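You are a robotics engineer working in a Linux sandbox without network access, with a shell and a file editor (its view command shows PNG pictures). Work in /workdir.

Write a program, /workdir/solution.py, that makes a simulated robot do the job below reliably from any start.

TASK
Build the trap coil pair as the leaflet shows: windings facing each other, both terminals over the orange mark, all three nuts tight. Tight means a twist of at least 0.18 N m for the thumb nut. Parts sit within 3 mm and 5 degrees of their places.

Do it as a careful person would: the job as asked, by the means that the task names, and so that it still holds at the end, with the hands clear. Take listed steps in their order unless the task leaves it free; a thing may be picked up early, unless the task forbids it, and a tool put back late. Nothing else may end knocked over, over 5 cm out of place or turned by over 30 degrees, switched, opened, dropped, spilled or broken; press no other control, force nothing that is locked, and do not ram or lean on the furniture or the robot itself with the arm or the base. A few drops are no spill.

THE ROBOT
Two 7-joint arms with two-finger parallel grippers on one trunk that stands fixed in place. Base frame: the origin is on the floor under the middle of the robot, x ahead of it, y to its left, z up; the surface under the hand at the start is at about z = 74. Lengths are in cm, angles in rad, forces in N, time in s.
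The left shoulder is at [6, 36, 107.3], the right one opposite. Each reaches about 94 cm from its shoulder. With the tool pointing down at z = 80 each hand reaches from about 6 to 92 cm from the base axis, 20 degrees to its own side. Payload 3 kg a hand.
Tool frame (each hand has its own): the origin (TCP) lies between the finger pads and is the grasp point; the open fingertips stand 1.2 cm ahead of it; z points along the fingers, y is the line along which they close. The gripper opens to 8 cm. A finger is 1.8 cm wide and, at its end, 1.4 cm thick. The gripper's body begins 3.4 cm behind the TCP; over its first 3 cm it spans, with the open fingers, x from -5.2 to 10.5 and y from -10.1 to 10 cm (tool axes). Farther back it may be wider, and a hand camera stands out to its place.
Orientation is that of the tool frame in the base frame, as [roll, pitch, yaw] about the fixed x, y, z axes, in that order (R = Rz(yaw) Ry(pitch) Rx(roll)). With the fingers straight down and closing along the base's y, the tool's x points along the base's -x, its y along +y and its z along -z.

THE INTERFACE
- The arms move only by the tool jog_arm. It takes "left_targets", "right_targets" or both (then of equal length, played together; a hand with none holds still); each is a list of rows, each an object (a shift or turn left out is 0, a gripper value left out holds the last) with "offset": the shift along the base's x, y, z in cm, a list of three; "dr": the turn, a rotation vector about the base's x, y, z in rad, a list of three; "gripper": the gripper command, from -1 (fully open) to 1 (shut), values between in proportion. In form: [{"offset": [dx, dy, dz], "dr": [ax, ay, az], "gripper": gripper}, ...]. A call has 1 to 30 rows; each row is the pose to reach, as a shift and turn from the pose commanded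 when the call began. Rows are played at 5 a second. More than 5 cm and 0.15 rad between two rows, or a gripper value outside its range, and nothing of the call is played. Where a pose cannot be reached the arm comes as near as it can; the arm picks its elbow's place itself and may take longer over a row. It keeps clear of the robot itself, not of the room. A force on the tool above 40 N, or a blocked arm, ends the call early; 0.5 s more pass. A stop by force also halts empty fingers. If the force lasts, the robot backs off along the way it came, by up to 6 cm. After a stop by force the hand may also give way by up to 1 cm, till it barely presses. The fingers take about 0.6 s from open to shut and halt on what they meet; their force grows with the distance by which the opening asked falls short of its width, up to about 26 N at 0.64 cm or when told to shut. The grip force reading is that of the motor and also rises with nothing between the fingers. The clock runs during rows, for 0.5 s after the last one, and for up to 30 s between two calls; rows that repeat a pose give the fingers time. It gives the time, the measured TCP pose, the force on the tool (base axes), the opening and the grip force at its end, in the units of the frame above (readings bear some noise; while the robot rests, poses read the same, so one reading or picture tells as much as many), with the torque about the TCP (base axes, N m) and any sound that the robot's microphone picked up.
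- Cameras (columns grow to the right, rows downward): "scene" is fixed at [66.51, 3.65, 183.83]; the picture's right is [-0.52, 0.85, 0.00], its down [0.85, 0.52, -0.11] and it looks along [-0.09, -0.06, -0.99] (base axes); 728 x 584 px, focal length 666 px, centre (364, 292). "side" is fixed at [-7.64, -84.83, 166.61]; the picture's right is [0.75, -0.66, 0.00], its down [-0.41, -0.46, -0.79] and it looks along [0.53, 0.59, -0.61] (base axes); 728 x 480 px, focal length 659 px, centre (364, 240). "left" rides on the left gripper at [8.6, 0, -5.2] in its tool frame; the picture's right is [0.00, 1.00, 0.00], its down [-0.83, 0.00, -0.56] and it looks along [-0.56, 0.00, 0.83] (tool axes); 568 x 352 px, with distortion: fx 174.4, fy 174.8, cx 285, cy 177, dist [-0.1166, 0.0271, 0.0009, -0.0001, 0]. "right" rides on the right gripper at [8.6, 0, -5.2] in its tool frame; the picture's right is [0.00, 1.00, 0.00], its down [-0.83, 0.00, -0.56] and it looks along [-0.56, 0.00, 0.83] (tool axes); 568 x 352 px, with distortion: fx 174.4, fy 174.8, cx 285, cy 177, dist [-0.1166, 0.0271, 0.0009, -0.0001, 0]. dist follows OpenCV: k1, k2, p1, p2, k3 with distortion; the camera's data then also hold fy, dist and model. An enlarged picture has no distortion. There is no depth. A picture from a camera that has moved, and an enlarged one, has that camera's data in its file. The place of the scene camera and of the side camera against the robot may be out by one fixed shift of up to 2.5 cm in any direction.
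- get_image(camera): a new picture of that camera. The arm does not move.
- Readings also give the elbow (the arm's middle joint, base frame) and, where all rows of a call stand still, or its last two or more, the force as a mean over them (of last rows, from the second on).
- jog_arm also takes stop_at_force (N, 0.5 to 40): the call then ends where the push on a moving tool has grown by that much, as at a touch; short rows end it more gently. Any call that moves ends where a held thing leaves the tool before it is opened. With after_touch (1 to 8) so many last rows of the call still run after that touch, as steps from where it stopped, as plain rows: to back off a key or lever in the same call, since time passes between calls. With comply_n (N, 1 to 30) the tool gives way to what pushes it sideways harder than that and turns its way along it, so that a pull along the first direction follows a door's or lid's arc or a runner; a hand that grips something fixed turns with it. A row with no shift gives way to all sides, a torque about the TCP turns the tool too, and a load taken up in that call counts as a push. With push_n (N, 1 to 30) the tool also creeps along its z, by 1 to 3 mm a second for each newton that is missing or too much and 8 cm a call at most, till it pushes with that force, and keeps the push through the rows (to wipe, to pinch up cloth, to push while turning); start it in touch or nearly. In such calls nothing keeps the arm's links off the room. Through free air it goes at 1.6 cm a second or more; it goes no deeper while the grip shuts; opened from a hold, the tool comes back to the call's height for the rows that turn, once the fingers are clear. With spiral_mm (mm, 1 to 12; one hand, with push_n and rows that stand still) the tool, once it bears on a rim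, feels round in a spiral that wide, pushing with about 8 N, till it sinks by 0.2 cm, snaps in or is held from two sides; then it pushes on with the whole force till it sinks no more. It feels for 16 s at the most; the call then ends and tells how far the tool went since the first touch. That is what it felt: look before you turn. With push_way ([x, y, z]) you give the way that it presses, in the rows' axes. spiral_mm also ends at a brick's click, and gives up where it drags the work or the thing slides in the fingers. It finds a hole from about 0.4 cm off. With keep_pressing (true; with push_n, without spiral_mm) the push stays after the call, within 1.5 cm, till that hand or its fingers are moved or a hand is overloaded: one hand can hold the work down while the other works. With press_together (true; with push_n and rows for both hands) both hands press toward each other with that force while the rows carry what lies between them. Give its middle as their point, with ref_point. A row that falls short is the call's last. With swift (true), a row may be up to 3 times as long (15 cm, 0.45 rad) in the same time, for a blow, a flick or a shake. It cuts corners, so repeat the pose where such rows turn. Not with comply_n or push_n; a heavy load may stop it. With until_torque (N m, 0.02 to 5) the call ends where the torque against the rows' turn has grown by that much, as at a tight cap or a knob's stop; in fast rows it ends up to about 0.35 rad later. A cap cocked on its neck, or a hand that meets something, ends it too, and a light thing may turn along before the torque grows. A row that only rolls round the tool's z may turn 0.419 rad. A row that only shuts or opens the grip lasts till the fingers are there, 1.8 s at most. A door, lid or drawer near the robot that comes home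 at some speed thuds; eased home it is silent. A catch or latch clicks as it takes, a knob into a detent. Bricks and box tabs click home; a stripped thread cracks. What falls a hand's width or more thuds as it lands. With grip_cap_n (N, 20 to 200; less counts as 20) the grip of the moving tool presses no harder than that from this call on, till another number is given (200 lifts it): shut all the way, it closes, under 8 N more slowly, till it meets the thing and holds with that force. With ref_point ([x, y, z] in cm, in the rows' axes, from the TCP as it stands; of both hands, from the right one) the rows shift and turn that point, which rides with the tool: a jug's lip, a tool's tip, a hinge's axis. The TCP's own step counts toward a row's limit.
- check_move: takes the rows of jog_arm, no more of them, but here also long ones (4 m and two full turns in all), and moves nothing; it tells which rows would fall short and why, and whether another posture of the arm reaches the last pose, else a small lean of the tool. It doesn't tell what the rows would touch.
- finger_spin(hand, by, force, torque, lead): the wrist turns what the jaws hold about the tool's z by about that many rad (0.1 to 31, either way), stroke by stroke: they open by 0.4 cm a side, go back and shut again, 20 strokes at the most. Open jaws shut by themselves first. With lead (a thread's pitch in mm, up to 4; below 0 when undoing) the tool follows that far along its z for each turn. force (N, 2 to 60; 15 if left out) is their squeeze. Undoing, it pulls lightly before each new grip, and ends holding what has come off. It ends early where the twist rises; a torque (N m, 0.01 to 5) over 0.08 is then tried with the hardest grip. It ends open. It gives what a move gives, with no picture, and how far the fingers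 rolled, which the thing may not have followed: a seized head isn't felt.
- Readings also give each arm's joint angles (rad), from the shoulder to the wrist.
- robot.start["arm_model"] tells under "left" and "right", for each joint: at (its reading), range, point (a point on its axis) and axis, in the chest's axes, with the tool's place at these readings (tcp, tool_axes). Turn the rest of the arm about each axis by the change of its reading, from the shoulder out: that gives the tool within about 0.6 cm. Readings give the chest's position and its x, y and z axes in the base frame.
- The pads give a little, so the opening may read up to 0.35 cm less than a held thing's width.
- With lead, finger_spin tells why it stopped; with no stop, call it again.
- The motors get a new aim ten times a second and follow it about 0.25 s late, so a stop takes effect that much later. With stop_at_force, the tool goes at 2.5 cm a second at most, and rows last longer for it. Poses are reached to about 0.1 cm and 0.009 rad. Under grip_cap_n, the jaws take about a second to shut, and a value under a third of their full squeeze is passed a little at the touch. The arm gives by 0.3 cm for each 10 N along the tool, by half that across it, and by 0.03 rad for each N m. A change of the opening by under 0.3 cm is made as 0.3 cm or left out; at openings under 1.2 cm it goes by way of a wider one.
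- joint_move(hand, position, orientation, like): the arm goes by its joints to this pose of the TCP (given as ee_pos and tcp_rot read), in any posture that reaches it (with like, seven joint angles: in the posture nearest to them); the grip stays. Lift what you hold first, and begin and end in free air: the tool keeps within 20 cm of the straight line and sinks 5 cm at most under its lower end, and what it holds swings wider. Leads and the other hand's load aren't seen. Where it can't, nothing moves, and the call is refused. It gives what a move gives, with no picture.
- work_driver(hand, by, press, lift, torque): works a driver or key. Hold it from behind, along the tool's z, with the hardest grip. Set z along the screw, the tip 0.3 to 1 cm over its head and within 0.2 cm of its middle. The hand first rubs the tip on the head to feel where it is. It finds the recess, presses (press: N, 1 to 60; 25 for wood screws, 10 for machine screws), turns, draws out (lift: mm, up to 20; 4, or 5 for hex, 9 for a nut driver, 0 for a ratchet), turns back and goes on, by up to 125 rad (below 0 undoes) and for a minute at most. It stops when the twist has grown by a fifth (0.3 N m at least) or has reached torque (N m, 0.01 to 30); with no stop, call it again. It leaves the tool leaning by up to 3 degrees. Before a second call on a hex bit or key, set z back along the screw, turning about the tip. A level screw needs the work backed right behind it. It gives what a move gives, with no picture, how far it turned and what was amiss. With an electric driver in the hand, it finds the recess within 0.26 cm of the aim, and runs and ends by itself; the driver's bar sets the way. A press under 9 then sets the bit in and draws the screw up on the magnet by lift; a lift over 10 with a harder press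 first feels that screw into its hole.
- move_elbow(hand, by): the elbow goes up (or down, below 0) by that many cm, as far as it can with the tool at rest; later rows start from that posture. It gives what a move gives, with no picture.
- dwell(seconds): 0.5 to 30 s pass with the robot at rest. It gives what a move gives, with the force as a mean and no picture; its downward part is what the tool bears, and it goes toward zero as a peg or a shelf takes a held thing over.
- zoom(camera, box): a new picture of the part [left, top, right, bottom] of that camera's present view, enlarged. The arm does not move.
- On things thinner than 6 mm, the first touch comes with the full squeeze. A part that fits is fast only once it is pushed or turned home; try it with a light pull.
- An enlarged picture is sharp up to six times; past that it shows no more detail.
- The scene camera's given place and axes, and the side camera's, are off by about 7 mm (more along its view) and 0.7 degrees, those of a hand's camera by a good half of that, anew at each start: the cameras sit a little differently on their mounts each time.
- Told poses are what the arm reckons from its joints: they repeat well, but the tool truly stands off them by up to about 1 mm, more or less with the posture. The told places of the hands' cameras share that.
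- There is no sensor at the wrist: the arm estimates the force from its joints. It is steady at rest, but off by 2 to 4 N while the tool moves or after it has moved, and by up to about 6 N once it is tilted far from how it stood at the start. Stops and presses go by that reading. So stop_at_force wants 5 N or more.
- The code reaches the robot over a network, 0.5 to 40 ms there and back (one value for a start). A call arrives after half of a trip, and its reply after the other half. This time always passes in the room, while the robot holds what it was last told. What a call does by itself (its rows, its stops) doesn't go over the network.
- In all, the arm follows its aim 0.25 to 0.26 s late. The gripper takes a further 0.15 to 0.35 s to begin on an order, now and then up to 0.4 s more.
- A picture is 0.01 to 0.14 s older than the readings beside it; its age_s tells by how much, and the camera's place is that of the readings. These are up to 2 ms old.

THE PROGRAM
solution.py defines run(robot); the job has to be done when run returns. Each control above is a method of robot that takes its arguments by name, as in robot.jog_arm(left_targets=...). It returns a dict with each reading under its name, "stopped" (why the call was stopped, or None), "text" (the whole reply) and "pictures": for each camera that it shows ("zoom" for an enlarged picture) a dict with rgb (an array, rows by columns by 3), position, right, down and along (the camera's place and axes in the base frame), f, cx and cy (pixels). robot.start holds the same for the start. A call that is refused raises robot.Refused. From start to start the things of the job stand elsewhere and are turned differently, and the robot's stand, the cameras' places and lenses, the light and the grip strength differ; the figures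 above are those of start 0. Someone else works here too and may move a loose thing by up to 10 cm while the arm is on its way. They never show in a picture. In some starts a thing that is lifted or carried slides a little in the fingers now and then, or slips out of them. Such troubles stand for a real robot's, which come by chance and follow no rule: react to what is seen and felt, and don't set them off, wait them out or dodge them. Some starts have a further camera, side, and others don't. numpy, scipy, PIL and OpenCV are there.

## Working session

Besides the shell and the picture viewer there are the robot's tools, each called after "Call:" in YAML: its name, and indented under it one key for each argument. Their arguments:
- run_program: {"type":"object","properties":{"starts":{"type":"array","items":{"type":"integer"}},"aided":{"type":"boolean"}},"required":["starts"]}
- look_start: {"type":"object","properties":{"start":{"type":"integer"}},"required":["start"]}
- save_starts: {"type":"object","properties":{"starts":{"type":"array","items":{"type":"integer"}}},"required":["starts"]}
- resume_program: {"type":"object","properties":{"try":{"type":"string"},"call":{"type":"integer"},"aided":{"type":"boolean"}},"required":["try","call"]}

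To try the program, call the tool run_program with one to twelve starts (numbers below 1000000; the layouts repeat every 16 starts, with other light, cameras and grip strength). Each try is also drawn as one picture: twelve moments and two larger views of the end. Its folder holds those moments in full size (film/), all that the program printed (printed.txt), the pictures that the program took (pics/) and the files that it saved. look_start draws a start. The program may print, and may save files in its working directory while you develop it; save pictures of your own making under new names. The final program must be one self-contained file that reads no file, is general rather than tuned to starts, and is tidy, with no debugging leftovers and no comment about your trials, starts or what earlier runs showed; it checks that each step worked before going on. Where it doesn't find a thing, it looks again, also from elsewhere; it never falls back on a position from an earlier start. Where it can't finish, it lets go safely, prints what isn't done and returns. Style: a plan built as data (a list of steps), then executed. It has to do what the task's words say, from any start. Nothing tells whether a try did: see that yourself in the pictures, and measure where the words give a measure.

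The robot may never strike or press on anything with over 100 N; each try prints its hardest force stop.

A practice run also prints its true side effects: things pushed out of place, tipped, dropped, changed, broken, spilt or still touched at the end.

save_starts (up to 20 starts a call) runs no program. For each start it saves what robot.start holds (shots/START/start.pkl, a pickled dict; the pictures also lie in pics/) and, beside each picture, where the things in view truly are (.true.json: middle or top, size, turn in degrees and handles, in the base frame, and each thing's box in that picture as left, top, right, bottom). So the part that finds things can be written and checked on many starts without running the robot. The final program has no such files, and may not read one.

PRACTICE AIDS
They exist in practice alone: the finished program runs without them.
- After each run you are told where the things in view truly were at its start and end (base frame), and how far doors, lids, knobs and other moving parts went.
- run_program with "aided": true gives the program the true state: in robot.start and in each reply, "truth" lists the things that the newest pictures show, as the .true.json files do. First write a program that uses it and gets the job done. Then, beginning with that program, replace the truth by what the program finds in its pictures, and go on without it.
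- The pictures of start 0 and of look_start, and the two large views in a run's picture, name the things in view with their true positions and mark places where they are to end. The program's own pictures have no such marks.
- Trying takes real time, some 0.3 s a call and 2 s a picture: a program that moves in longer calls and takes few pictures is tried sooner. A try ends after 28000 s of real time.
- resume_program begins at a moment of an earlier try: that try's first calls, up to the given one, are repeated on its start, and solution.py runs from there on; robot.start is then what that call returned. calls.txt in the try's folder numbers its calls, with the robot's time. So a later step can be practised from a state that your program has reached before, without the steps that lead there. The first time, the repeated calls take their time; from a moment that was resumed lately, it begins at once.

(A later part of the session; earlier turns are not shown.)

```bash
cd /workdir && cat parts/30_kinds.py parts/40_robot.py
```

```text
# ---------------------------------------------------------------- the things of the job

class Trouble(Exception):
    """A step did not go as planned."""


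# One way to lie on the bench. Searches try the pose at `yaws` and let it turn by `play`;
# a part let go within `slack` of the pose tips into it by itself. All three are in degrees.
Rest = namedtuple("Rest", "pose yaws play slack", defaults=(np.eye(4), (0,), 0, 0))
# Where to pinch a part: the point between the pads, the line along which they close, their opening.
Pinch = namedtuple("Pinch", "point closing width")


def grounded(shape, T):
    """A shape's pose turned as T is, with its middle over the origin and its lowest point on the ground."""
    return shift(*-apply(T, shape.middle)[:2], -apply(T, shape.cloud)[:, 2].min()) @ T


def lying(shape, tilt=90, slack=0):
    return Rest(grounded(shape, turn(y=tilt * DEG)), range(0, 360, 15), 12, slack)


def axial(count):
    return [turn(z=2 * np.pi * k / count) for k in range(count)]


def end_over_end(length):
    return shift(z=length) @ turn(y=np.pi)


def ring_pinches(radius, height, width, angles):
    return [Pinch((*around(radius, angle * DEG), height), (*around(1, angle * DEG), 0), width)
            for angle in angles]


def rod_pinches(length, width):
    """Across the top, across the middle, and from end to end."""
    return [Pinch((0, 0, length - 0.7), (0, 1, 0), width), Pinch((0, 0, length / 2), (0, 1, 0), width),
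            Pinch((0, 0, length / 2), (0, 0, 1), length)]


@dataclass(frozen=True, eq=False)
class Kind:
    name: str
    shape: Shape
    rests: list  # the one from which it is mounted comes first
    count: int = 1
    sign: Shape = None  # the piece to look for by its colours, if not the whole shape
    symmetries: tuple = (np.eye(4),)
    pinches: tuple = ()
    floor: float = 0.25  # how far the fingertips stay above the part's foot
    entry: float = STUD_TOP  # height of its foot over the base's when it meets what guides it


BASE_KIND = Kind("base", BASE, [Rest(play=180)])
STAND_KIND = Kind("spacer stand", STAND, [Rest(yaws=range(0, 180, 10), play=10)])
LEAFLET_KIND = Kind("leaflet", LEAFLET, [Rest(yaws=range(-32, 33, 4), play=4)], sign=LEAFLET_FOOT)
LOWER_COIL = Kind("lower coil", COIL, [Rest(play=180)], floor=FLANGE + 0.12,
                  pinches=ring_pinches(3.6, 1.2, 2.53, range(-64, 245, 4)))
UPPER_COIL = Kind("upper coil", TURNED_COIL, [Rest(play=180)], entry=STUD_TOP - COIL_HEIGHT + FLANGE,
                  pinches=ring_pinches(3.75, 1.3, 2.83, (30, 150)))
CELL_KIND = Kind("cell", CELL, [Rest(play=45), lying(CELL, 93.7)], symmetries=axial(4),
                 pinches=rod_pinches(CELL_HEIGHT, 2.37), entry=PLATE_TOP)
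SPACER_KIND = Kind("spacer", SPACER, [Rest(), lying(SPACER)], 3, floor=0.15,
                   symmetries=axial(24) + [S @ end_over_end(SPACER_HEIGHT) for S in axial(24)],
                   pinches=rod_pinches(SPACER_HEIGHT, 1.52))
NUT_KIND = Kind("nut", NUT, [Rest()], 3, symmetries=axial(24), pinches=[Pinch((0, 0, 0.95), (0, 1, 0), 2.5)])
COILS = [UPPER_COIL, LOWER_COIL]
KINDS = [LEAFLET_KIND, BASE_KIND, UPPER_COIL, LOWER_COIL, STAND_KIND, SPACER_KIND, NUT_KIND, CELL_KIND]


@dataclass(eq=False)
class Thing:
    kind: Kind
    pose: np.ndarray
    shape: Shape
    doubted: bool = False  # a hand's camera missed it, so it has to be found anew

    @property
    def body(self):
        return self.shape, self.pose

    @property
    def shows_yaw(self):
        return abs(self.pose[2, 2]) < 0.5 or self.kind.rests[0].play > 0


@dataclass(eq=False)
class Hold:
    kind: Kind
    pose: np.ndarray  # of the part, in the tool frame
    width: float
    seen: np.ndarray = None  # that pose as the hand's camera makes it out


# ---------------------------------------------------------------- arms and cameras

DOWN = turn(x=np.pi)
REACH, ROLL_RANGE = 70.8, 150 * DEG
ROW_SHIFT, ROW_TURN = 4.0, 0.135


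def raised(T, height):
    return shift(z=height) @ T


def lean_of(T):
    return between(T[:3, 2], -UP)


def tool_pose(coordinates):
    x, y, z, lean_x, lean_y, yaw = coordinates
    return pose((x, y, z), (lean_x, lean_y, 0)) @ turn(z=yaw) @ DOWN


@functools.lru_cache(maxsize=None)
def fingers_at(millimetres):
    return fingers(millimetres / 10)


class Arm:
    def __init__(self, robot, side):
        self.robot, self.side, self.sign = robot, side, 1 if side == "left" else -1
        self.shoulder = np.add(robot.start["chest position"], robot.start["arm_model"][side]["point"][0])
        self.home = tool_pose((40, 52 * self.sign, TABLE + 30, 0, 0, np.pi))
        self.hold = None
        self.read(robot.start)

    def read(self, reply):
        angles = reply[f"{self.side}_tcp_rot"]
        self.tool = pose(reply[f"{self.side}_ee_pos"], Rotation.from_euler("xyz", angles).as_rotvec())
        self.opening, self.torque = reply[f"{self.side}_opening"], np.array(reply[f"{self.side}_ft_torque"])
        self.stopped = reply["stopped"] or ""
        if self.hold and ("left the tool" in self.stopped or self.opening < 0.5 * self.hold.width):
            name, self.hold = self.hold.kind.name, None
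            raise Trouble(f"the {name} slipped out of the {self.side} hand")

    def middle_yaw(self, T):
        """The tool's yaw at which the wrist's roll is in the middle of its range."""
        out = T[:3, 3] - 20.7 * T[:3, 2] - self.shoulder
        return np.arctan2(out[1], out[0]) + np.pi - self.sign * np.pi / 4

    def coordinates(self, T):
        """Place, lean and yaw of a tool pose; straight lines in these keep the wrist within its range."""
        x, z = T[:3, 0], T[:3, 2]
        lean = unit(np.array([z[1], -z[0]])) * lean_of(T)
        level = x[:2] + z[:2] * x[2] / (1 - z[2] + 1e-9)
        middle = self.middle_yaw(T)
        return np.array([*T[:3, 3], *lean, middle + wrap(np.arctan2(level[1], level[0]) - middle)])

    def wrist(self, T):
        """The pose of the wrist's hinge, with z along its axis."""
        way, W = T[:3, 2], np.eye(4)
        out = T[:3, 3] - 20.7 * way - self.shoulder
        ahead = unit(out - (out @ way) * way)
        W[:3] = np.column_stack([ahead, way, np.cross(ahead, way), self.shoulder + out - 8.8 * ahead])
        return W

    def stretch(self, T):
        return np.linalg.norm(self.wrist(T)[:3, 3] - self.shoulder)

    def overreaches(self, T):
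        return not 24 < self.stretch(T) < REACH + 0.6

    def strain(self, T):
        """How awkward a tool pose is for this arm; infinite where it is out of reach."""
        lean = lean_of(T)
        if lean > 56 * DEG or not 26 < (stretch := self.stretch(T)) < REACH:
            return np.inf
        roll = abs(self.coordinates(T)[5] - self.middle_yaw(T)) / (ROLL_RANGE - 0.4 * lean)
        if roll > 1:
            return np.inf
        across = max(0, -self.sign * T[1, 3] - 5) / 12
        return (max(0, stretch - 62) / 9) ** 2 + roll ** 4 + (lean / (22 * DEG)) ** 2 + across ** 2

    def targets(self, poses):
        return [dict(offset=(T[:3, 3] - self.tool[:3, 3]).tolist(), dr=rotvec(T @ inv(self.tool)).tolist())
                for T in poses]

    def reaches(self, above, T):
        """The robot's own word on whether it can go to the pose `above` and from there down to T."""
        line = np.linspace(self.coordinates(self.tool), self.coordinates(above), 9)[1:]
        rows = self.targets([*map(tool_pose, line), T])
        return "fall short" not in self.robot.check_move(**{f"{self.side}_targets": rows})["text"]

    def jog(self, rows, **options):
        self.read(self.robot.jog_arm(**{f"{self.side}_targets": rows}, **options))

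    def glide(self, T, step, **options):
        """Play a straight line in tool coordinates, easing in and out, until it ends or is stopped."""
        start, goal = self.coordinates(self.tool), self.coordinates(T)
        way = goal - start
        count = max(np.linalg.norm(way[:3]) / step, (np.hypot(*way[3:5]) + abs(way[5])) / ROW_TURN, 0.1)
        calls = int(np.ceil(count / 21))
        shares = np.cumsum([0.3, 0.7] + [1] * max(0, int(np.ceil(count / calls)) - 2) + [0.7, 0.3, 0])
        for k in range(1, calls + 1):
            here, there = self.coordinates(self.tool), start + way * k / calls
            self.jog(self.targets(tool_pose(here + (there - here) * share) for share in shares / shares[-1]),
                     **options)
            if self.stopped:
                return

    def move(self, T, step=ROW_SHIFT, **options):
        """Go straight to a pose, `step` cm in a row."""
        for _ in range(2):
            self.glide(T, step, **options)
            if self.stopped:
                raise Trouble(f"the {self.side} arm was stopped: {self.stopped}")
            if np.linalg.norm(self.tool[:3, 3] - T[:3, 3]) < 0.5 and turned_by(self.tool, T) < 0.04:
                return
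        raise Trouble(f"the {self.side} arm did not reach its pose")

    def feel_down(self, height, force, step=0.4, **options):
        """Lower the tool to a height at most, and tell whether a touch stopped it."""
        self.glide(raised(self.tool, height - self.tool[2, 3]), step, stop_at_force=force, **options)
        return bool(self.stopped)

    def settle(self, T, tip=(0, 0, 0)):
        """Correct the pose until the point `tip` of the tool frame is where T puts it."""
        for _ in range(3):
            if np.hypot(*(apply(T, tip) - apply(self.tool, tip))[:2]) < 0.04 and turned_by(self.tool, T) < 0.006:
                break
            self.jog(self.targets([T, T]))

    def set_opening(self, width):
        self.jog([dict(gripper=float(np.clip(1 - width / 4, -1, 1)))] * 2)

    def fingers(self, opening=None):
        return fingers_at(round(10 * (self.opening if opening is None else opening)))

    def bodies(self, T, opening=None, hold=None):
        """What moves with the tool, as a list of (shape, pose)."""
        load = [(hold.kind.shape, T @ hold.pose)] if hold else []
        return [(HAND, T), (WRIST, self.wrist(T)), (self.fingers(opening), T)] + load

    def load(self):
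        return self.bodies(self.tool, hold=self.hold)[3:]


class Camera:
    def __init__(self, robot, name, arm=None):
        self.robot, self.name, self.arm = robot, name, arm
        self.lens = robot.start["pictures"][name]
        self.size = np.array(self.lens["rgb"].shape[1::-1], float)
        self.mat = mat_colour(self.lens["rgb"])
        self.seat = inv(arm.tool) @ camera_pose(self.lens) if arm else camera_pose(self.lens)
        self.mount = np.eye(4)  # the true camera in the frame of the told one

    def box(self, points, margin):
        """The part of the picture that holds these points and `margin` cm round them."""
        lens, size = self.lens, self.size
        local = apply(inv((self.arm.tool @ self.seat if self.arm else self.seat) @ self.mount), points)
        local[:, 2] = np.maximum(local[:, 2], 2.0)
        matrix = np.array([[lens["f"], 0, lens["cx"]], [0, lens.get("fy", lens["f"]), lens["cy"]], [0, 0, 1]])
        uv = cv2.projectPoints(local, np.zeros(3), np.zeros(3), matrix,
                               np.array(lens.get("dist", np.zeros(5)), float))[0][:, 0]
        scale = lens["f"] / local[:, 2].mean()
        low, high = np.clip(uv.min(0) - margin * scale, 0, size), np.clip(uv.max(0) + margin * scale, 0, size)
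        half = size / 2 * np.clip(((high - low) / size).max(), max(1 / 5, scale / 50), 1)
        middle = np.clip((low + high) / 2, half, size - half)
        return [*(middle - half), *(middle + half)]

    def view(self, shape=None, T=None, margin=2.0):
        """A new picture: of everything in sight, or enlarged on a shape."""
        box = [0, 0, *self.size] if shape is None else self.box(apply(T, shape.cloud), margin)
        picture = self.robot.zoom(camera=self.name, box=[float(edge) for edge in box])["pictures"]["zoom"]
        hand = [(shape, self.arm.tool) for shape in (self.arm.fingers(), PALM)] if self.arm else []
        return View(picture, self.mount, self.mat, hand)
```

```bash
cd /workdir && cat parts/50_bench.py parts/70_plan.py
```

```text
# ---------------------------------------------------------------- what stands where, and ways past it

LEVEL = TABLE + 12.0  # fingertips and loads travel at this height, over the tallest part
LEANS = np.array([0, 10, -10, 20, -20, 30, -30, 40, -40, 46, -46, 51, -51]) * DEG
PAD = 0.9  # half the side of a finger's pad
AMPLE, SNUG = 1.5, 0.9  # the gaps wished for: to things at large, and to the thing worked on


class Bench:
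    """The things on the bench, as far as the cameras have shown them."""

    def __init__(self, corner=None, things=()):
        self.corner, self.things = corner, list(things)
        self.seated = {}  # name of a seat: (kind, pose in the base's frame)

    def of(self, kind):
        return [thing for thing in self.things if thing.kind is kind]

    @property
    def base(self):
        return self.of(BASE_KIND)[0]

    def missing(self, kind):
        return kind.count - len(self.of(kind)) - sum(seated is kind for seated, _ in self.seated.values())

    def assembly(self, but=None):
        """The shape of the base with the parts on it."""
        return Shape(BASE, *((kind.shape, T) for name, (kind, T) in self.seated.items() if name != but))

    def seat(self, name, kind, T):
        self.seated[name] = kind, T
        self.base.shape = self.assembly()

    def bodies(self, *without):
        return [(FIXTURES, self.corner)] + [thing.body for thing in self.things if thing not in without]

    def without(self, *parts):
        return Bench(self.corner, [thing for thing in self.things if thing not in parts])

    def has_room(self, shape, T):
        """Whether a shape at this pose stays out of the things already known."""
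        points = apply(T, shape.cloud[::len(shape.cloud) // 200 + 1])
        return all((other.distance(apply(inv(P), points)) < -0.25).mean() < 0.1 for other, P in self.bodies())

    def free_spots(self):
        """Up to three places on the mat with room all round, the best first."""
        spots = self.corner[:2, 3] + list(itertools.product(range(9, 34, 2), range(11, 56, 2)))
        taken = np.vstack([apply(T, shape.cloud[::5]) for shape, T in self.bodies()])
        room = cKDTree(taken[taken[:, 2] < LEVEL, :2]).query(spots)[0]
        worth, found = np.minimum(room, 15) - 0.1 * np.hypot(*(spots - (52, 0)).T), []
        while len(found) < 3 and (not found or worth.max() > 7):
            found.append(spots[worth.argmax()])
            worth[np.hypot(*(spots - found[-1]).T) < 14] = -np.inf
        return [shift(*spot, TABLE) for spot in found]


class Obstacles:
    def __init__(self, bodies):
        self.large = [(shape, inv(T)) for shape, T in bodies if shape.radius > 15]
        self.small = [apply(T, shape.cloud) for shape, T in bodies if shape.radius <= 15]

    def gaps(self, bodies):
        """The distance from each obstacle to the nearest of these bodies, up to a little over AMPLE."""
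        gaps = np.full(len(self.large) + len(self.small), AMPLE + 0.5)
        for shape, T in bodies:
            cloud, back = apply(T, shape.cloud), inv(T)
            low, high = cloud.min(0) - AMPLE, cloud.max(0) + AMPLE
            near = [points[((points > low) & (points < high)).all(1)] for points in self.small]
            gaps = np.minimum(gaps, [large.distance(apply(L, cloud)).min() for large, L in self.large]
                              + [shape.distance(apply(back, points)).min() if len(points) else np.inf
                                 for points in near])
        return gaps


def lowest(bodies):
    return min(apply(T, shape.cloud)[:, 2].min() for shape, T in bodies)


def at_level(arm, T, hold=None):
    """The pose straight above T from which hand and load clear everything loose."""
    return raised(T, max(0.0, LEVEL - lowest(arm.bodies(T, hold=hold))))


class Site:
    """What stands round a place where a hand is to go down; `worked` is measured on the spot."""

    def __init__(self, bench, *worked):
        self.worked = Obstacles([thing.body for thing in worked])
        self.others = Obstacles(bench.bodies(*worked))

    def cost(self, arm, T, opening, hold=None):
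        """How tight the way straight up from T is; infinite where it is blocked."""
        hand, wrist, tips = (lowest([body]) - TABLE for body in arm.bodies(T, opening))
        top = at_level(arm, T, hold)
        if min(hand, wrist) < 0.4 or tips < 0.05 or np.isinf(arm.strain(top)):
            return np.inf
        rise, worst = top[2, 3] - T[2, 3], 0.0
        for height in [h for h in (0, 1.5, 3, 5, 7.5) if h < rise] + [rise]:
            bodies = arm.bodies(raised(T, height), opening)
            close, wide = self.worked.gaps(bodies), self.others.gaps(bodies)
            if close.min(initial=1) < 0.12 or wide.min() < 0.4:
                return np.inf
            lacks = np.concatenate([1.5 * (SNUG - close), AMPLE - wide, [AMPLE - min(hand, wrist)]])
            worst = max(worst, (np.maximum(0, lacks) ** 2).sum())
        return 3 * worst


class Target:
    """Where a part is to go: a list of (cost, pose) that would do, and the site round them."""

    def __init__(self, site, places, lean=np.pi):
        self.site, self.places, self.lean = site, places, lean

    def best(self, arm, hold, limit=np.inf):
        """The cheapest of the places for a part held like this, as (cost, pose or None)."""
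        goals, best = [place @ inv(hold.pose) for _, place in self.places], (limit, None)
        for cost, k in sorted((cost + arm.strain(goals[k]), k) for k, (cost, _) in enumerate(self.places)):
            if cost >= best[0]:
                break
            if lean_of(goals[k]) < self.lean:
                cost += self.site.cost(arm, goals[k], hold.width + 1.1, hold)
                if cost < best[0] and arm.reaches(at_level(arm, goals[k], hold), goals[k]):
                    best = cost, self.places[k][1]
        return best if best[1] is not None else (np.inf, None)


def seat_target(bench, kind, seat):
    places = [(0.0, bench.base.pose @ seat @ S) for S in kind.symmetries]
    return Target(Site(bench, bench.base), places, lean=33 * DEG)


def bench_target(bench, kind, rest, onward=lambda place: 0.0):
    """A target for letting a part come to a rest on a free spot; `onward` prices what follows from there."""
    tilts = {-rest.slack * DEG, 0.0, rest.slack * DEG}
    poses = [(abs(tilt), grounded(kind.shape, turn(y=tilt) @ rest.pose @ S))
             for tilt in tilts for S in kind.symmetries]
    frames = [spot @ S for spot in bench.free_spots() for S in axial(8)]
    costs = [onward(frame @ rest.pose) for frame in frames]
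    return Target(Site(bench), [(cost + 10 * tilt, frame @ T) for cost, frame in zip(costs, frames)
                                for tilt, T in poses if np.isfinite(cost)])


def grasps(part):
    """The tool poses in which the fingers can hold a part as it lies, each with its hold."""
    kind, foot, found = part.kind, lowest([part.body]), {}
    for way, S, pinch in itertools.product((1, -1), kind.symmetries, kind.pinches):
        P = part.pose @ S
        point, closing = apply(P, pinch.point), way * P[:3, :3] @ pinch.closing
        upright = pose(point) @ turn(z=np.arctan2(closing[0], -closing[1])) @ DOWN
        if abs(closing[2]) < 0.13 and point[2] > apply(P, kind.shape.middle)[2] - 1:
            found.setdefault(style_of(upright), (upright, P, pinch.width))
    for (upright, P, width), lean in itertools.product(found.values(), LEANS):
        sine, cosine = abs(np.sin(lean)), np.cos(lean)
        lift = max(0.0, foot + kind.floor + PAD * (sine + cosine) - upright[2, 3])
        if lift * max(sine, cosine) < PAD - 0.1:
            T = raised(upright, lift) @ turn(y=lean) @ shift(z=PAD - 1.2)
            yield T, Hold(kind, inv(T) @ P, width)


def style_of(T):
    return tuple(np.round(T[:3].ravel() + 0.013, 1))


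Move = namedtuple("Move", "cost arm part grasp hold")


def best_move(bench, arms, parts, target):
    """Which hand takes which part in which way, so that it can also put it on the target."""
    options = sorted((Move(arm.strain(T), arm, part, T, hold) for part in parts for T, hold in grasps(part)
                      for arm in arms), key=lambda move: move.cost)
    sites, best, onward = {part: Site(bench, part) for part in parts}, Move(np.inf, *[None] * 4), {}
    for cost, arm, part, T, hold in options:
        if cost >= best.cost:
            break
        style = arm, style_of(hold.pose)
        if style not in onward:
            onward[style] = target.best(arm, hold, best.cost - cost)[0]
        cost += onward[style]
        if cost < best.cost:
            cost += sites[part].cost(arm, T, hold.width + 1.5, hold)
        if cost < best.cost and arm.reaches(at_level(arm, T, hold), T):
            best = Move(cost, arm, part, T, hold)
    return best


def leg_gap(arm, A, B, obstacles):
    """The least gap along the straight way between two poses; below zero where it leaves the arm's reach."""
    a, b = arm.coordinates(A), arm.coordinates(B)
    count = int(max(np.linalg.norm((b - a)[:3]) / 2.5, np.linalg.norm((b - a)[3:]) / 0.2)) + 2
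    gap = np.inf
    for k, T in enumerate(map(tool_pose, np.linspace(a, b, count))):
        if 0 < k < count - 1 and arm.overreaches(T):
            return -1.0
        gap = min(gap, obstacles.gaps(arm.bodies(T, hold=arm.hold)).min())
        if gap < 0:
            break
    return gap


def route(arm, goal, obstacles):
    """Poses that lead up from where the tool is and over everything to the level above a goal."""
    start, end = (at_level(arm, T, arm.hold) for T in (arm.tool, goal))
    needed = min(1.0, *(0.9 * obstacles.gaps(arm.bodies(T, hold=arm.hold)).min() for T in (start, end)))
    for back, forth, lift in sorted(itertools.product((0, 7, 15), (0, 7, 15), (0, 4)), key=sum):
        poses = [start, shift(-back, 0, lift) @ start, shift(-forth, 0, lift) @ end, end]
        if all(leg_gap(arm, A, B, obstacles) >= needed for A, B in zip(poses, poses[1:])):
            return [B for A, B in zip([arm.tool] + poses, poses) if not np.allclose(A, B, atol=0.02)]
    raise Trouble(f"there is no free way for the {arm.side} hand")


# ---------------------------------------------------------------- the plan

NUT_START = STUD_TOP - 1.0  # a nut slides this far down before its thread takes
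ATTEMPTS = 5

Step = namedtuple("Step", "title action arguments")


def mount_step(name, kind, x=0.0, y=0.0, z=0.0):
    return Step(f"put on {name}", Job.mount, (name, kind, shift(x, y, z)))


PLAN = [
    Step("calibrate the left camera", Job.calibrate, ("left",)),
    Step("calibrate the right camera", Job.calibrate, ("right",)),
    Step("align the scene camera", Job.align_scene, ()),
    mount_step("the lower coil", LOWER_COIL, z=PLATE_TOP),
    mount_step("the cell", CELL_KIND, z=POCKET_FLOOR),
    *(mount_step(f"spacer {k}", SPACER_KIND, *stud, PLATE_TOP + FLANGE) for k, stud in enumerate(STUDS, 1)),
    mount_step("the upper coil", UPPER_COIL, z=STACK_TOP - COIL_HEIGHT),
    *(mount_step(f"nut {k}", NUT_KIND, *stud, NUT_START) for k, stud in enumerate(STUDS, 1)),
    *(Step(f"tighten nut {k}", Job.tighten, (f"nut {k}",)) for k in (1, 2, 3)),
    Step("take the hands away", Job.park, ()),
]


def attempt(title, action, *arguments):
    try:
        action(*arguments)
    except (Trouble, arguments[0].robot.Refused) as trouble:
        print(f"{title}: {trouble}")
        return False
    return True


def carry_out(job, step):
    for _ in range(ATTEMPTS):
        if attempt(step.title, step.action, job, *step.arguments):
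            return True
        any(attempt("making safe", Job.make_safe, job) for _ in range(3))
    return False


def run(robot):
    job = Job(robot)
    for done, step in enumerate(PLAN):
        if not carry_out(job, step):
            attempt("taking the hands away", Job.park, job)
            print("Not done: " + "; ".join(step.title for step in PLAN[done:]))
            return
    print("The coil pair is built.")
```

```bash
cd /workdir && cat parts/60_job.py
```

```text
# ---------------------------------------------------------------- looking

FOUND, STILL_THERE = 0.47, 0.36  # least merit of a fit: of a new find, and of a thing where it is expected
TIGHT, PITCH = 0.3, 1.0  # the twist put on a nut, in N m, and its thread's pitch, in mm


class Job:
    def __init__(self, robot):
        self.robot, self.bench = robot, Bench()
        self.arms = [Arm(robot, side) for side in ("left", "right")]
        self.cameras = {arm: Camera(robot, arm.side, arm) for arm in self.arms}
        self.scene = Camera(robot, "scene")
        self.anchors = {}  # kind of coil: its pose as a hand's camera measured it

    def travel(self, arm, goal):
        """Go over everything to the level above a goal."""
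        if self.bench.corner is None:
            return arm.move(goal)
        other = [(HAND, other.tool) for other in self.arms if other is not arm]
        for T in route(arm, goal, Obstacles(self.bench.bodies() + other)):
            arm.move(T, step=2.5 if arm.hold else ROW_SHIFT)

    def park(self):
        for arm in self.arms:
            if apart(arm.tool, arm.home) > 2:
                self.travel(arm, arm.home)

    def lookouts(self):
        """The scene camera with both hands out of its way, then each hand's camera from above the bench."""
        self.park()
        yield self.scene
        for (x, y), arm in itertools.product(((45, 12), (58, 20), (52, -4)), self.arms):
            self.travel(arm, tool_pose((x, y * arm.sign, TABLE + 27, 0, 0, np.pi)))
            yield self.cameras[arm]
            self.park()

    def survey(self, kinds=KINDS):
        """Bring the list of things up to date; what has gone from its place is looked for."""
        bench = self.bench
        for camera in self.lookouts():
            view = camera.view()
            if bench.corner is None:
                bench.corner = view.bench_corner()
            if bench.corner is None:
                continue
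            if camera is self.scene:
                bench.things = [thing for thing in bench.things if self.confirm(view, thing)]
            for kind in kinds:
                self.search(camera, view, kind)
            if not any(bench.missing(kind) for kind in kinds):
                return self.park()
        raise Trouble("cannot find: " + ", ".join(kind.name for kind in kinds if bench.missing(kind)))

    def confirm(self, view, thing):
        """Whether the scene camera shows a thing where it was, or has no sight of that place."""
        others = self.bench.bodies(thing)
        if thing.doubted or view.share_shown(*thing.body, others) < 0.15:
            return not thing.doubted
        span = (0.6, 0.6, 0, 0, 0, 0.04 * thing.shows_yaw)
        fit = view.fit(*thing.body, span, others)
        if merit(fit) < FOUND + 0.1:
            fit = self.scene.view(*thing.body).fit(*thing.body, span, others)
        if merit(fit) > FOUND:
            thing.pose = fit.pose
        return merit(fit) > FOUND

    def search(self, camera, view, kind):
        """Add the missing things of a kind that this camera shows."""
        bench = self.bench
        if not bench.missing(kind):
            return
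        shape = bench.assembly() if kind is BASE_KIND else kind.shape
        for T, play in self.guesses(view, kind, shape):
            others = bench.bodies()
            if view.share_shown(shape, T, others) < (0.1 if kind.sign else 0.45):
                continue
            fit = camera.view(shape, T, 2.5).fit(shape, T, (1.3, 1.3, 0, 0, 0, play * DEG), others, count=6,
                                                 loose=(0, 0, 2 * (shape.radius > 5), 0, 0, 0))
            if merit(fit) > FOUND:
                ray = apply(fit.pose, shape.middle) - view.eye
                found = shift(*ray * (T[2, 3] - fit.pose[2, 3]) / ray[2]) @ fit.pose
                if bench.has_room(shape, found):
                    bench.things.append(Thing(kind, found, shape))
                if not bench.missing(kind):
                    return

    def guesses(self, view, kind, shape):
        """Poses at which a thing of this kind may be, each with the play of its yaw."""
        bench = self.bench
        if kind is SPACER_KIND:
            for stand, x in itertools.product(bench.of(STAND_KIND), PEGS):
                yield stand.pose @ shift(x, 0, STAND_TOP), 0
        xs, ys = bench.corner[0, 3] + np.arange(1, 53, 0.3), bench.corner[1, 3] + np.arange(1, 78, 0.3)
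        for rest in kind.rests:
            poses = [turn(z=yaw * DEG) @ rest.pose for yaw in rest.yaws]
            for T in view.spots(kind.sign or shape, poses, xs, ys, bench.bodies(), kind.count + 3):
                yield T, rest.play

    def measure(self, arm, thing, span=1.3):
        """Fix a thing's pose with a hand's camera."""
        view = self.cameras[arm].view(*thing.body, span + 0.7)
        fit = view.fit(*thing.body, (span, span, 0, 0, 0, 0.1 * thing.shows_yaw),
                       self.bench.bodies(thing) + arm.load())
        if merit(fit) < STILL_THERE:
            thing.doubted = True
            raise Trouble(f"the {thing.kind.name} is not where it was")
        thing.pose = fit.pose

    def calibrate(self, side):
        """Find how a hand's camera truly sits, by rolling the hand above the nearer coil."""
        self.survey(COILS)
        arm = next(arm for arm in self.arms if arm.side == side)
        camera = self.cameras[arm]
        coil = max((self.bench.of(kind)[0] for kind in COILS), key=lambda thing: arm.sign * thing.pose[1, 3])
        yaw, views, poses = arm.middle_yaw(coil.pose @ DOWN), [], []
        for roll, height, span in ((0, 15, 5), (-90, 15, 2.5), (-90, 9.5, 2.5), (90, 9.5, 2.5), (90, 15, 2.5)):
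            T = tool_pose((*coil.pose[:2, 3], TABLE + height, 0, 0, yaw + roll * DEG))
            if views:
                arm.move(T)
            else:
                self.travel(arm, T)
            views.append(camera.view(*coil.body, span))
            fit = views[-1].fit(*coil.body, (span, span, 0, 0, 0, 0.1), loose=(0, 0, 1.5, 0.02, 0.02, 0), count=6)
            if merit(fit) < STILL_THERE:
                raise Trouble(f"the {coil.kind.name} is not where it was")
            poses.append(fit.pose)
            coil.pose = on_bench(poses[0])
        mount, coil.pose = fit_mount(views, poses, coil.shape)
        if min(merit(view.judge(*coil.body)) for view in views) < STILL_THERE:
            raise Trouble(f"the {side} camera's pictures do not agree")
        camera.mount, self.anchors[coil.kind] = mount, coil.pose

    def align_scene(self):
        """Find how the scene camera truly sits, from where the hands' cameras put the two coils."""
        self.bench.things = []
        self.survey(COILS)
        seen, true = (np.array([complex(*T[:2, 3]) for T in poses]) for poses in (
            [self.bench.of(kind)[0].pose for kind in COILS], [self.anchors[kind] for kind in COILS]))
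        factor = (true[1] - true[0]) / (seen[1] - seen[0])
        if abs(factor - 1) > 0.07:
            self.calibrate("left")
            self.calibrate("right")
            raise Trouble("a coil was moved")
        told = self.scene.seat
        foot = true[0] + factor * (complex(*told[:2, 3]) - seen[0])
        eye = foot.real, foot.imag, TABLE + abs(factor) * (told[2, 3] - TABLE)
        self.scene.mount = inv(told) @ pose(eye, (0, 0, np.angle(factor))) @ pose(rotvec=rotvec(told))
        self.bench = Bench()

    # ------------------------------------------------------------ handling

    def fit_in_hand(self, arm):
        """The held part's pose in the tool frame, as the hand's camera shows it."""
        kind, (body,) = arm.hold.kind, arm.load()
        fit = self.cameras[arm].view(*body, 1.2).fit(*body, (0.6, 0, 0.9, 0, 0.2, 0.12 * (kind in COILS)),
                                                     loose=(0, 0.05, 0, 0.04, 0, 0.02), frame=arm.tool)
        if merit(fit) < STILL_THERE:
            raise Trouble(f"the {kind.name} does not sit right in the {arm.side} hand")
        return inv(arm.tool) @ fit.pose

    def check_grip(self, arm):
        """Take account of it where the camera shows that the part has slid in the fingers."""
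        hold, seen = arm.hold, self.fit_in_hand(arm)
        eye = self.cameras[arm].seat[:3, 3]
        before, now = (apply(T, hold.kind.shape.cloud) - eye for T in (hold.seen, seen))
        if np.linalg.norm(np.cross(unit(before), now), axis=1).mean() > 0.07:
            hold.pose, hold.seen = seen @ inv(hold.seen) @ hold.pose, seen

    def pick(self, move):
        arm, part, width, name = move.arm, move.part, move.hold.width, move.part.kind.name
        grasp = inv(part.pose) @ move.grasp
        arm.set_opening(width + 1.5)
        self.travel(arm, move.grasp)
        self.measure(arm, part)
        if np.isinf(Site(self.bench, part).cost(arm, part.pose @ grasp, width + 1.5)):
            raise Trouble(f"there is no room to take the {name}")
        arm.move(at_level(arm, part.pose @ grasp))
        if arm.feel_down(move.grasp[2, 3], 12, step=1.0):
            raise Trouble(f"the {arm.side} hand touched something on its way to the {name}")
        self.measure(arm, part, span=0.5)
        arm.settle(part.pose @ grasp)
        arm.set_opening(0)
        if abs(arm.opening - width) > 0.35:
            raise Trouble(f"the {arm.side} hand did not get hold of the {name}")
        self.measure(arm, part, span=0.4)
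        arm.hold = Hold(part.kind, inv(arm.tool) @ part.pose @ grasp @ move.hold.pose, width)
        self.bench.things.remove(part)
        arm.hold.seen = self.fit_in_hand(arm)
        arm.move(raised(arm.tool, 2.5), step=0.7)

    def aim(self, arm, target):
        """The best place of a target for the held part."""
        place = target.best(arm, arm.hold)[1]
        if place is None:
            raise Trouble(f"the {arm.hold.kind.name} cannot be put in its place as it is held")
        return place

    def look_past_load(self, arm):
        """Shift the hand, if need be, until its camera sees enough of the base beside what it holds."""
        base, view, options = self.bench.base, self.cameras[arm].view(), []
        obstacles = Obstacles(self.bench.bodies())
        for x, y in itertools.product((0, -4, -8), (0, 5, -5)):
            step = shift(*arm.tool[:2, :2] @ (x, y))
            T = step @ arm.tool
            if np.isfinite(arm.strain(T)) and leg_gap(arm, arm.tool, T, obstacles) > 0.8:
                shown = view.share_shown(base.shape, inv(step) @ base.pose, arm.load())
                options.append((shown - 0.03 * np.hypot(x, y), T))
        if options:
            arm.move(max(options, key=lambda option: option[0])[1], step=2.5)

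    def insert(self, arm, seat):
        """Bring the held part over its seat and lower it until it rests there."""
        bench, hold, kind = self.bench, arm.hold, arm.hold.kind
        place = inv(bench.base.pose) @ self.aim(arm, seat_target(bench, kind, seat))
        self.travel(arm, bench.base.pose @ place @ inv(hold.pose))
        if kind in COILS:
            self.look_past_load(arm)
        self.measure(arm, bench.base)
        self.check_grip(arm)
        goal = bench.base.pose @ place @ inv(hold.pose)
        if np.isinf(Site(bench, bench.base).cost(arm, goal, hold.width + 1.1)):
            raise Trouble(f"the hand has no room at the place of the {kind.name}")
        self.travel(arm, goal)
        entry = kind.entry - seat[2, 3]
        if arm.feel_down(goal[2, 3] + entry + 0.6, 10, step=1.0):
            raise Trouble(f"the {kind.name} touched something above its place")
        arm.settle(raised(goal, entry + 0.6), hold.pose[:3, 3])
        self.work_down(arm, goal[2, 3], entry)

    def work_down(self, arm, height, entry):
        """Lower a part to where the tool is at `height`; it meets its guide `entry` above that."""
        name, options = arm.hold.kind.name, {}
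        for k, force in enumerate((7, 10, 10, 12, 12)):
            if not arm.feel_down(height - 0.7, force, **options):
                raise Trouble(f"the {name} finds nothing to rest on")
            short = arm.tool[2, 3] - height
            if k in (1, 3) and short > max(0.35, entry - 0.5):
                arm.jog([{}] * 3, push_n=7, spiral_mm=4, push_way=[0, 0, -1])
            elif short < 0.35:
                return
            options = {"comply_n": 4} if short < entry - 0.5 else {}
        raise Trouble(f"the {name} does not go down")

    def release(self, arm):
        """Let go of the held part and take the hand up from it."""
        width, arm.hold = arm.hold.width, None
        arm.set_opening(width + 1.1)
        arm.move(raised(arm.tool, 2.0), step=0.7)
        arm.move(at_level(arm, raised(arm.tool, 3.0)), step=1.5)

    def put_down(self, arm, target):
        """Set the held part on the mat."""
        goal = self.aim(arm, target) @ inv(arm.hold.pose)
        self.travel(arm, goal)
        if not arm.feel_down(goal[2, 3] + 1.0, 10, step=1.0):
            arm.feel_down(goal[2, 3] - 0.3, 6, step=0.2)
        self.release(arm)

    def rearrange(self, kind, seat):
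        """Move a part that no hand can bring straight to its seat to where and how it is better to take."""
        for part, (k, rest) in itertools.product(self.bench.of(kind), enumerate(kind.rests)):
            bench = self.bench.without(part)
            onward = bench_target(bench, kind, kind.rests[k - 1]) if k else seat_target(bench, kind, seat)
            target = bench_target(bench, kind, rest, lambda place: best_move(
                bench, self.arms, [Thing(kind, place, kind.shape)], onward).cost)
            move = best_move(self.bench, self.arms, [part], target)
            if move.arm:
                self.pick(move)
                return self.put_down(move.arm, target)
        raise Trouble(f"neither hand can take the {kind.name}")

    def hover(self, T):
        """Bring a free hand above a tool pose, at the roll that suits it; returns the arm and that pose."""
        site = Site(self.bench, self.bench.base)
        options = [(arm.strain(T @ S), arm, T @ S) for arm in self.arms for S in axial(12)]
        for cost, arm, P in sorted(options, key=lambda option: option[0]):
            if np.isfinite(cost) and np.isfinite(site.cost(arm, P, 4.0)) and arm.reaches(at_level(arm, P), P):
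                arm.set_opening(4.0)
                self.travel(arm, P)
                return arm, P
        raise Trouble("neither hand reaches the place")

    def height_over_seat(self, arm, name, kind, seat):
        """How far above its seat the hand's camera shows a part to be."""
        base, camera, rest = self.bench.base, self.cameras[arm], self.bench.assembly(but=name)
        fit = camera.view(*base.body, 1.0).fit(rest, base.pose, (0.6, 0.6, 0, 0, 0, 0.05),
                                               [(kind.shape, base.pose @ seat)])
        if merit(fit) > STILL_THERE:
            base.pose = fit.pose
        T = raised(base.pose @ seat, 0.3)
        fit = camera.view(kind.shape, T, 1.5).fit(kind.shape, T, (0, 0, 0.9, 0, 0, 0), [(rest, base.pose)],
                                                  loose=(0.03, 0.03, 0, 0.01, 0.01, 0))
        if merit(fit) < STILL_THERE:
            raise Trouble(f"{name} is not in its place")
        return (inv(base.pose @ seat) @ fit.pose)[2, 3]

    def twist(self, arm):
        """Grip a nut and turn it until it resists; returns the twist that it then bears."""
        arm.set_opening(0)
        before = arm.torque[2]
        arm.jog(arm.targets(arm.tool @ turn(z=0.03 * k) for k in range(1, 25)), until_torque=TIGHT)
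        borne = arm.torque[2] - before
        arm.set_opening(4.0)
        return borne

    # ------------------------------------------------------------ steps

    def mount(self, name, kind, seat):
        """Bring a part of this kind to a seat, given in the base's frame."""
        bench = self.bench
        for _ in range(4):
            self.survey()
            parts = bench.of(kind)
            move = best_move(bench, self.arms, parts, seat_target(bench.without(*parts), kind, seat))
            if move.arm:
                break
            self.rearrange(kind, seat)
        else:
            raise Trouble(f"no hand can bring the {kind.name} to its place")
        self.pick(move)
        self.insert(move.arm, seat)
        self.release(move.arm)
        if abs(self.height_over_seat(move.arm, name, kind, seat)) > 0.25:
            raise Trouble(f"{name} is not down in its place")
        bench.seat(name, kind, seat)

    def tighten(self, name):
        """Run a nut down its stud and tighten it."""
        bench = self.bench
        self.survey()
        home = shift(*bench.seated[name][1][:2, 3], STACK_TOP)
        arm, T = self.hover(bench.base.pose @ home @ shift(z=1.4) @ DOWN)
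        grasp, stopped = inv(bench.base.pose) @ T, ""
        for _ in range(7):
            height = self.height_over_seat(arm, name, NUT_KIND, home)
            bench.seat(name, NUT_KIND, raised(home, height))
            T = raised(bench.base.pose @ grasp, height)
            arm.move(at_level(arm, T))
            if arm.feel_down(T[2, 3], 12, step=0.6):
                raise Trouble(f"the {arm.side} hand touched something on its way to {name}")
            arm.settle(T)
            tight = "twist" in stopped and height < 0.15 and self.twist(arm) > 0.22
            if not tight:
                arm.read(self.robot.finger_spin(hand=arm.side, by=25, force=15, torque=TIGHT, lead=PITCH))
                stopped = arm.stopped
            arm.move(raised(arm.tool, 4.0), step=1.0)
            if tight:
                return bench.seat(name, NUT_KIND, home)
            self.travel(arm, T)
        raise Trouble(f"{name} does not come tight on the coil")

    def make_safe(self):
        """Put down what is held and take the hands up, open."""
        for arm in self.arms:
            if arm.hold:
                kind, (body,) = arm.hold.kind, arm.load()
                arm.move(at_level(arm, arm.tool, arm.hold), step=0.7)
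                targets = [bench_target(self.bench, kind, rest) for rest in kind.rests + [Rest(body[1])]]
                self.put_down(arm, next((target for target in targets if target.best(arm, arm.hold)[0] < np.inf),
                                        targets[0]))
            elif lowest(arm.bodies(arm.tool)) < LEVEL - 1:
                if arm.opening < 3.0:
                    arm.set_opening(3.6)
                arm.move(at_level(arm, arm.tool), step=1.0)
```

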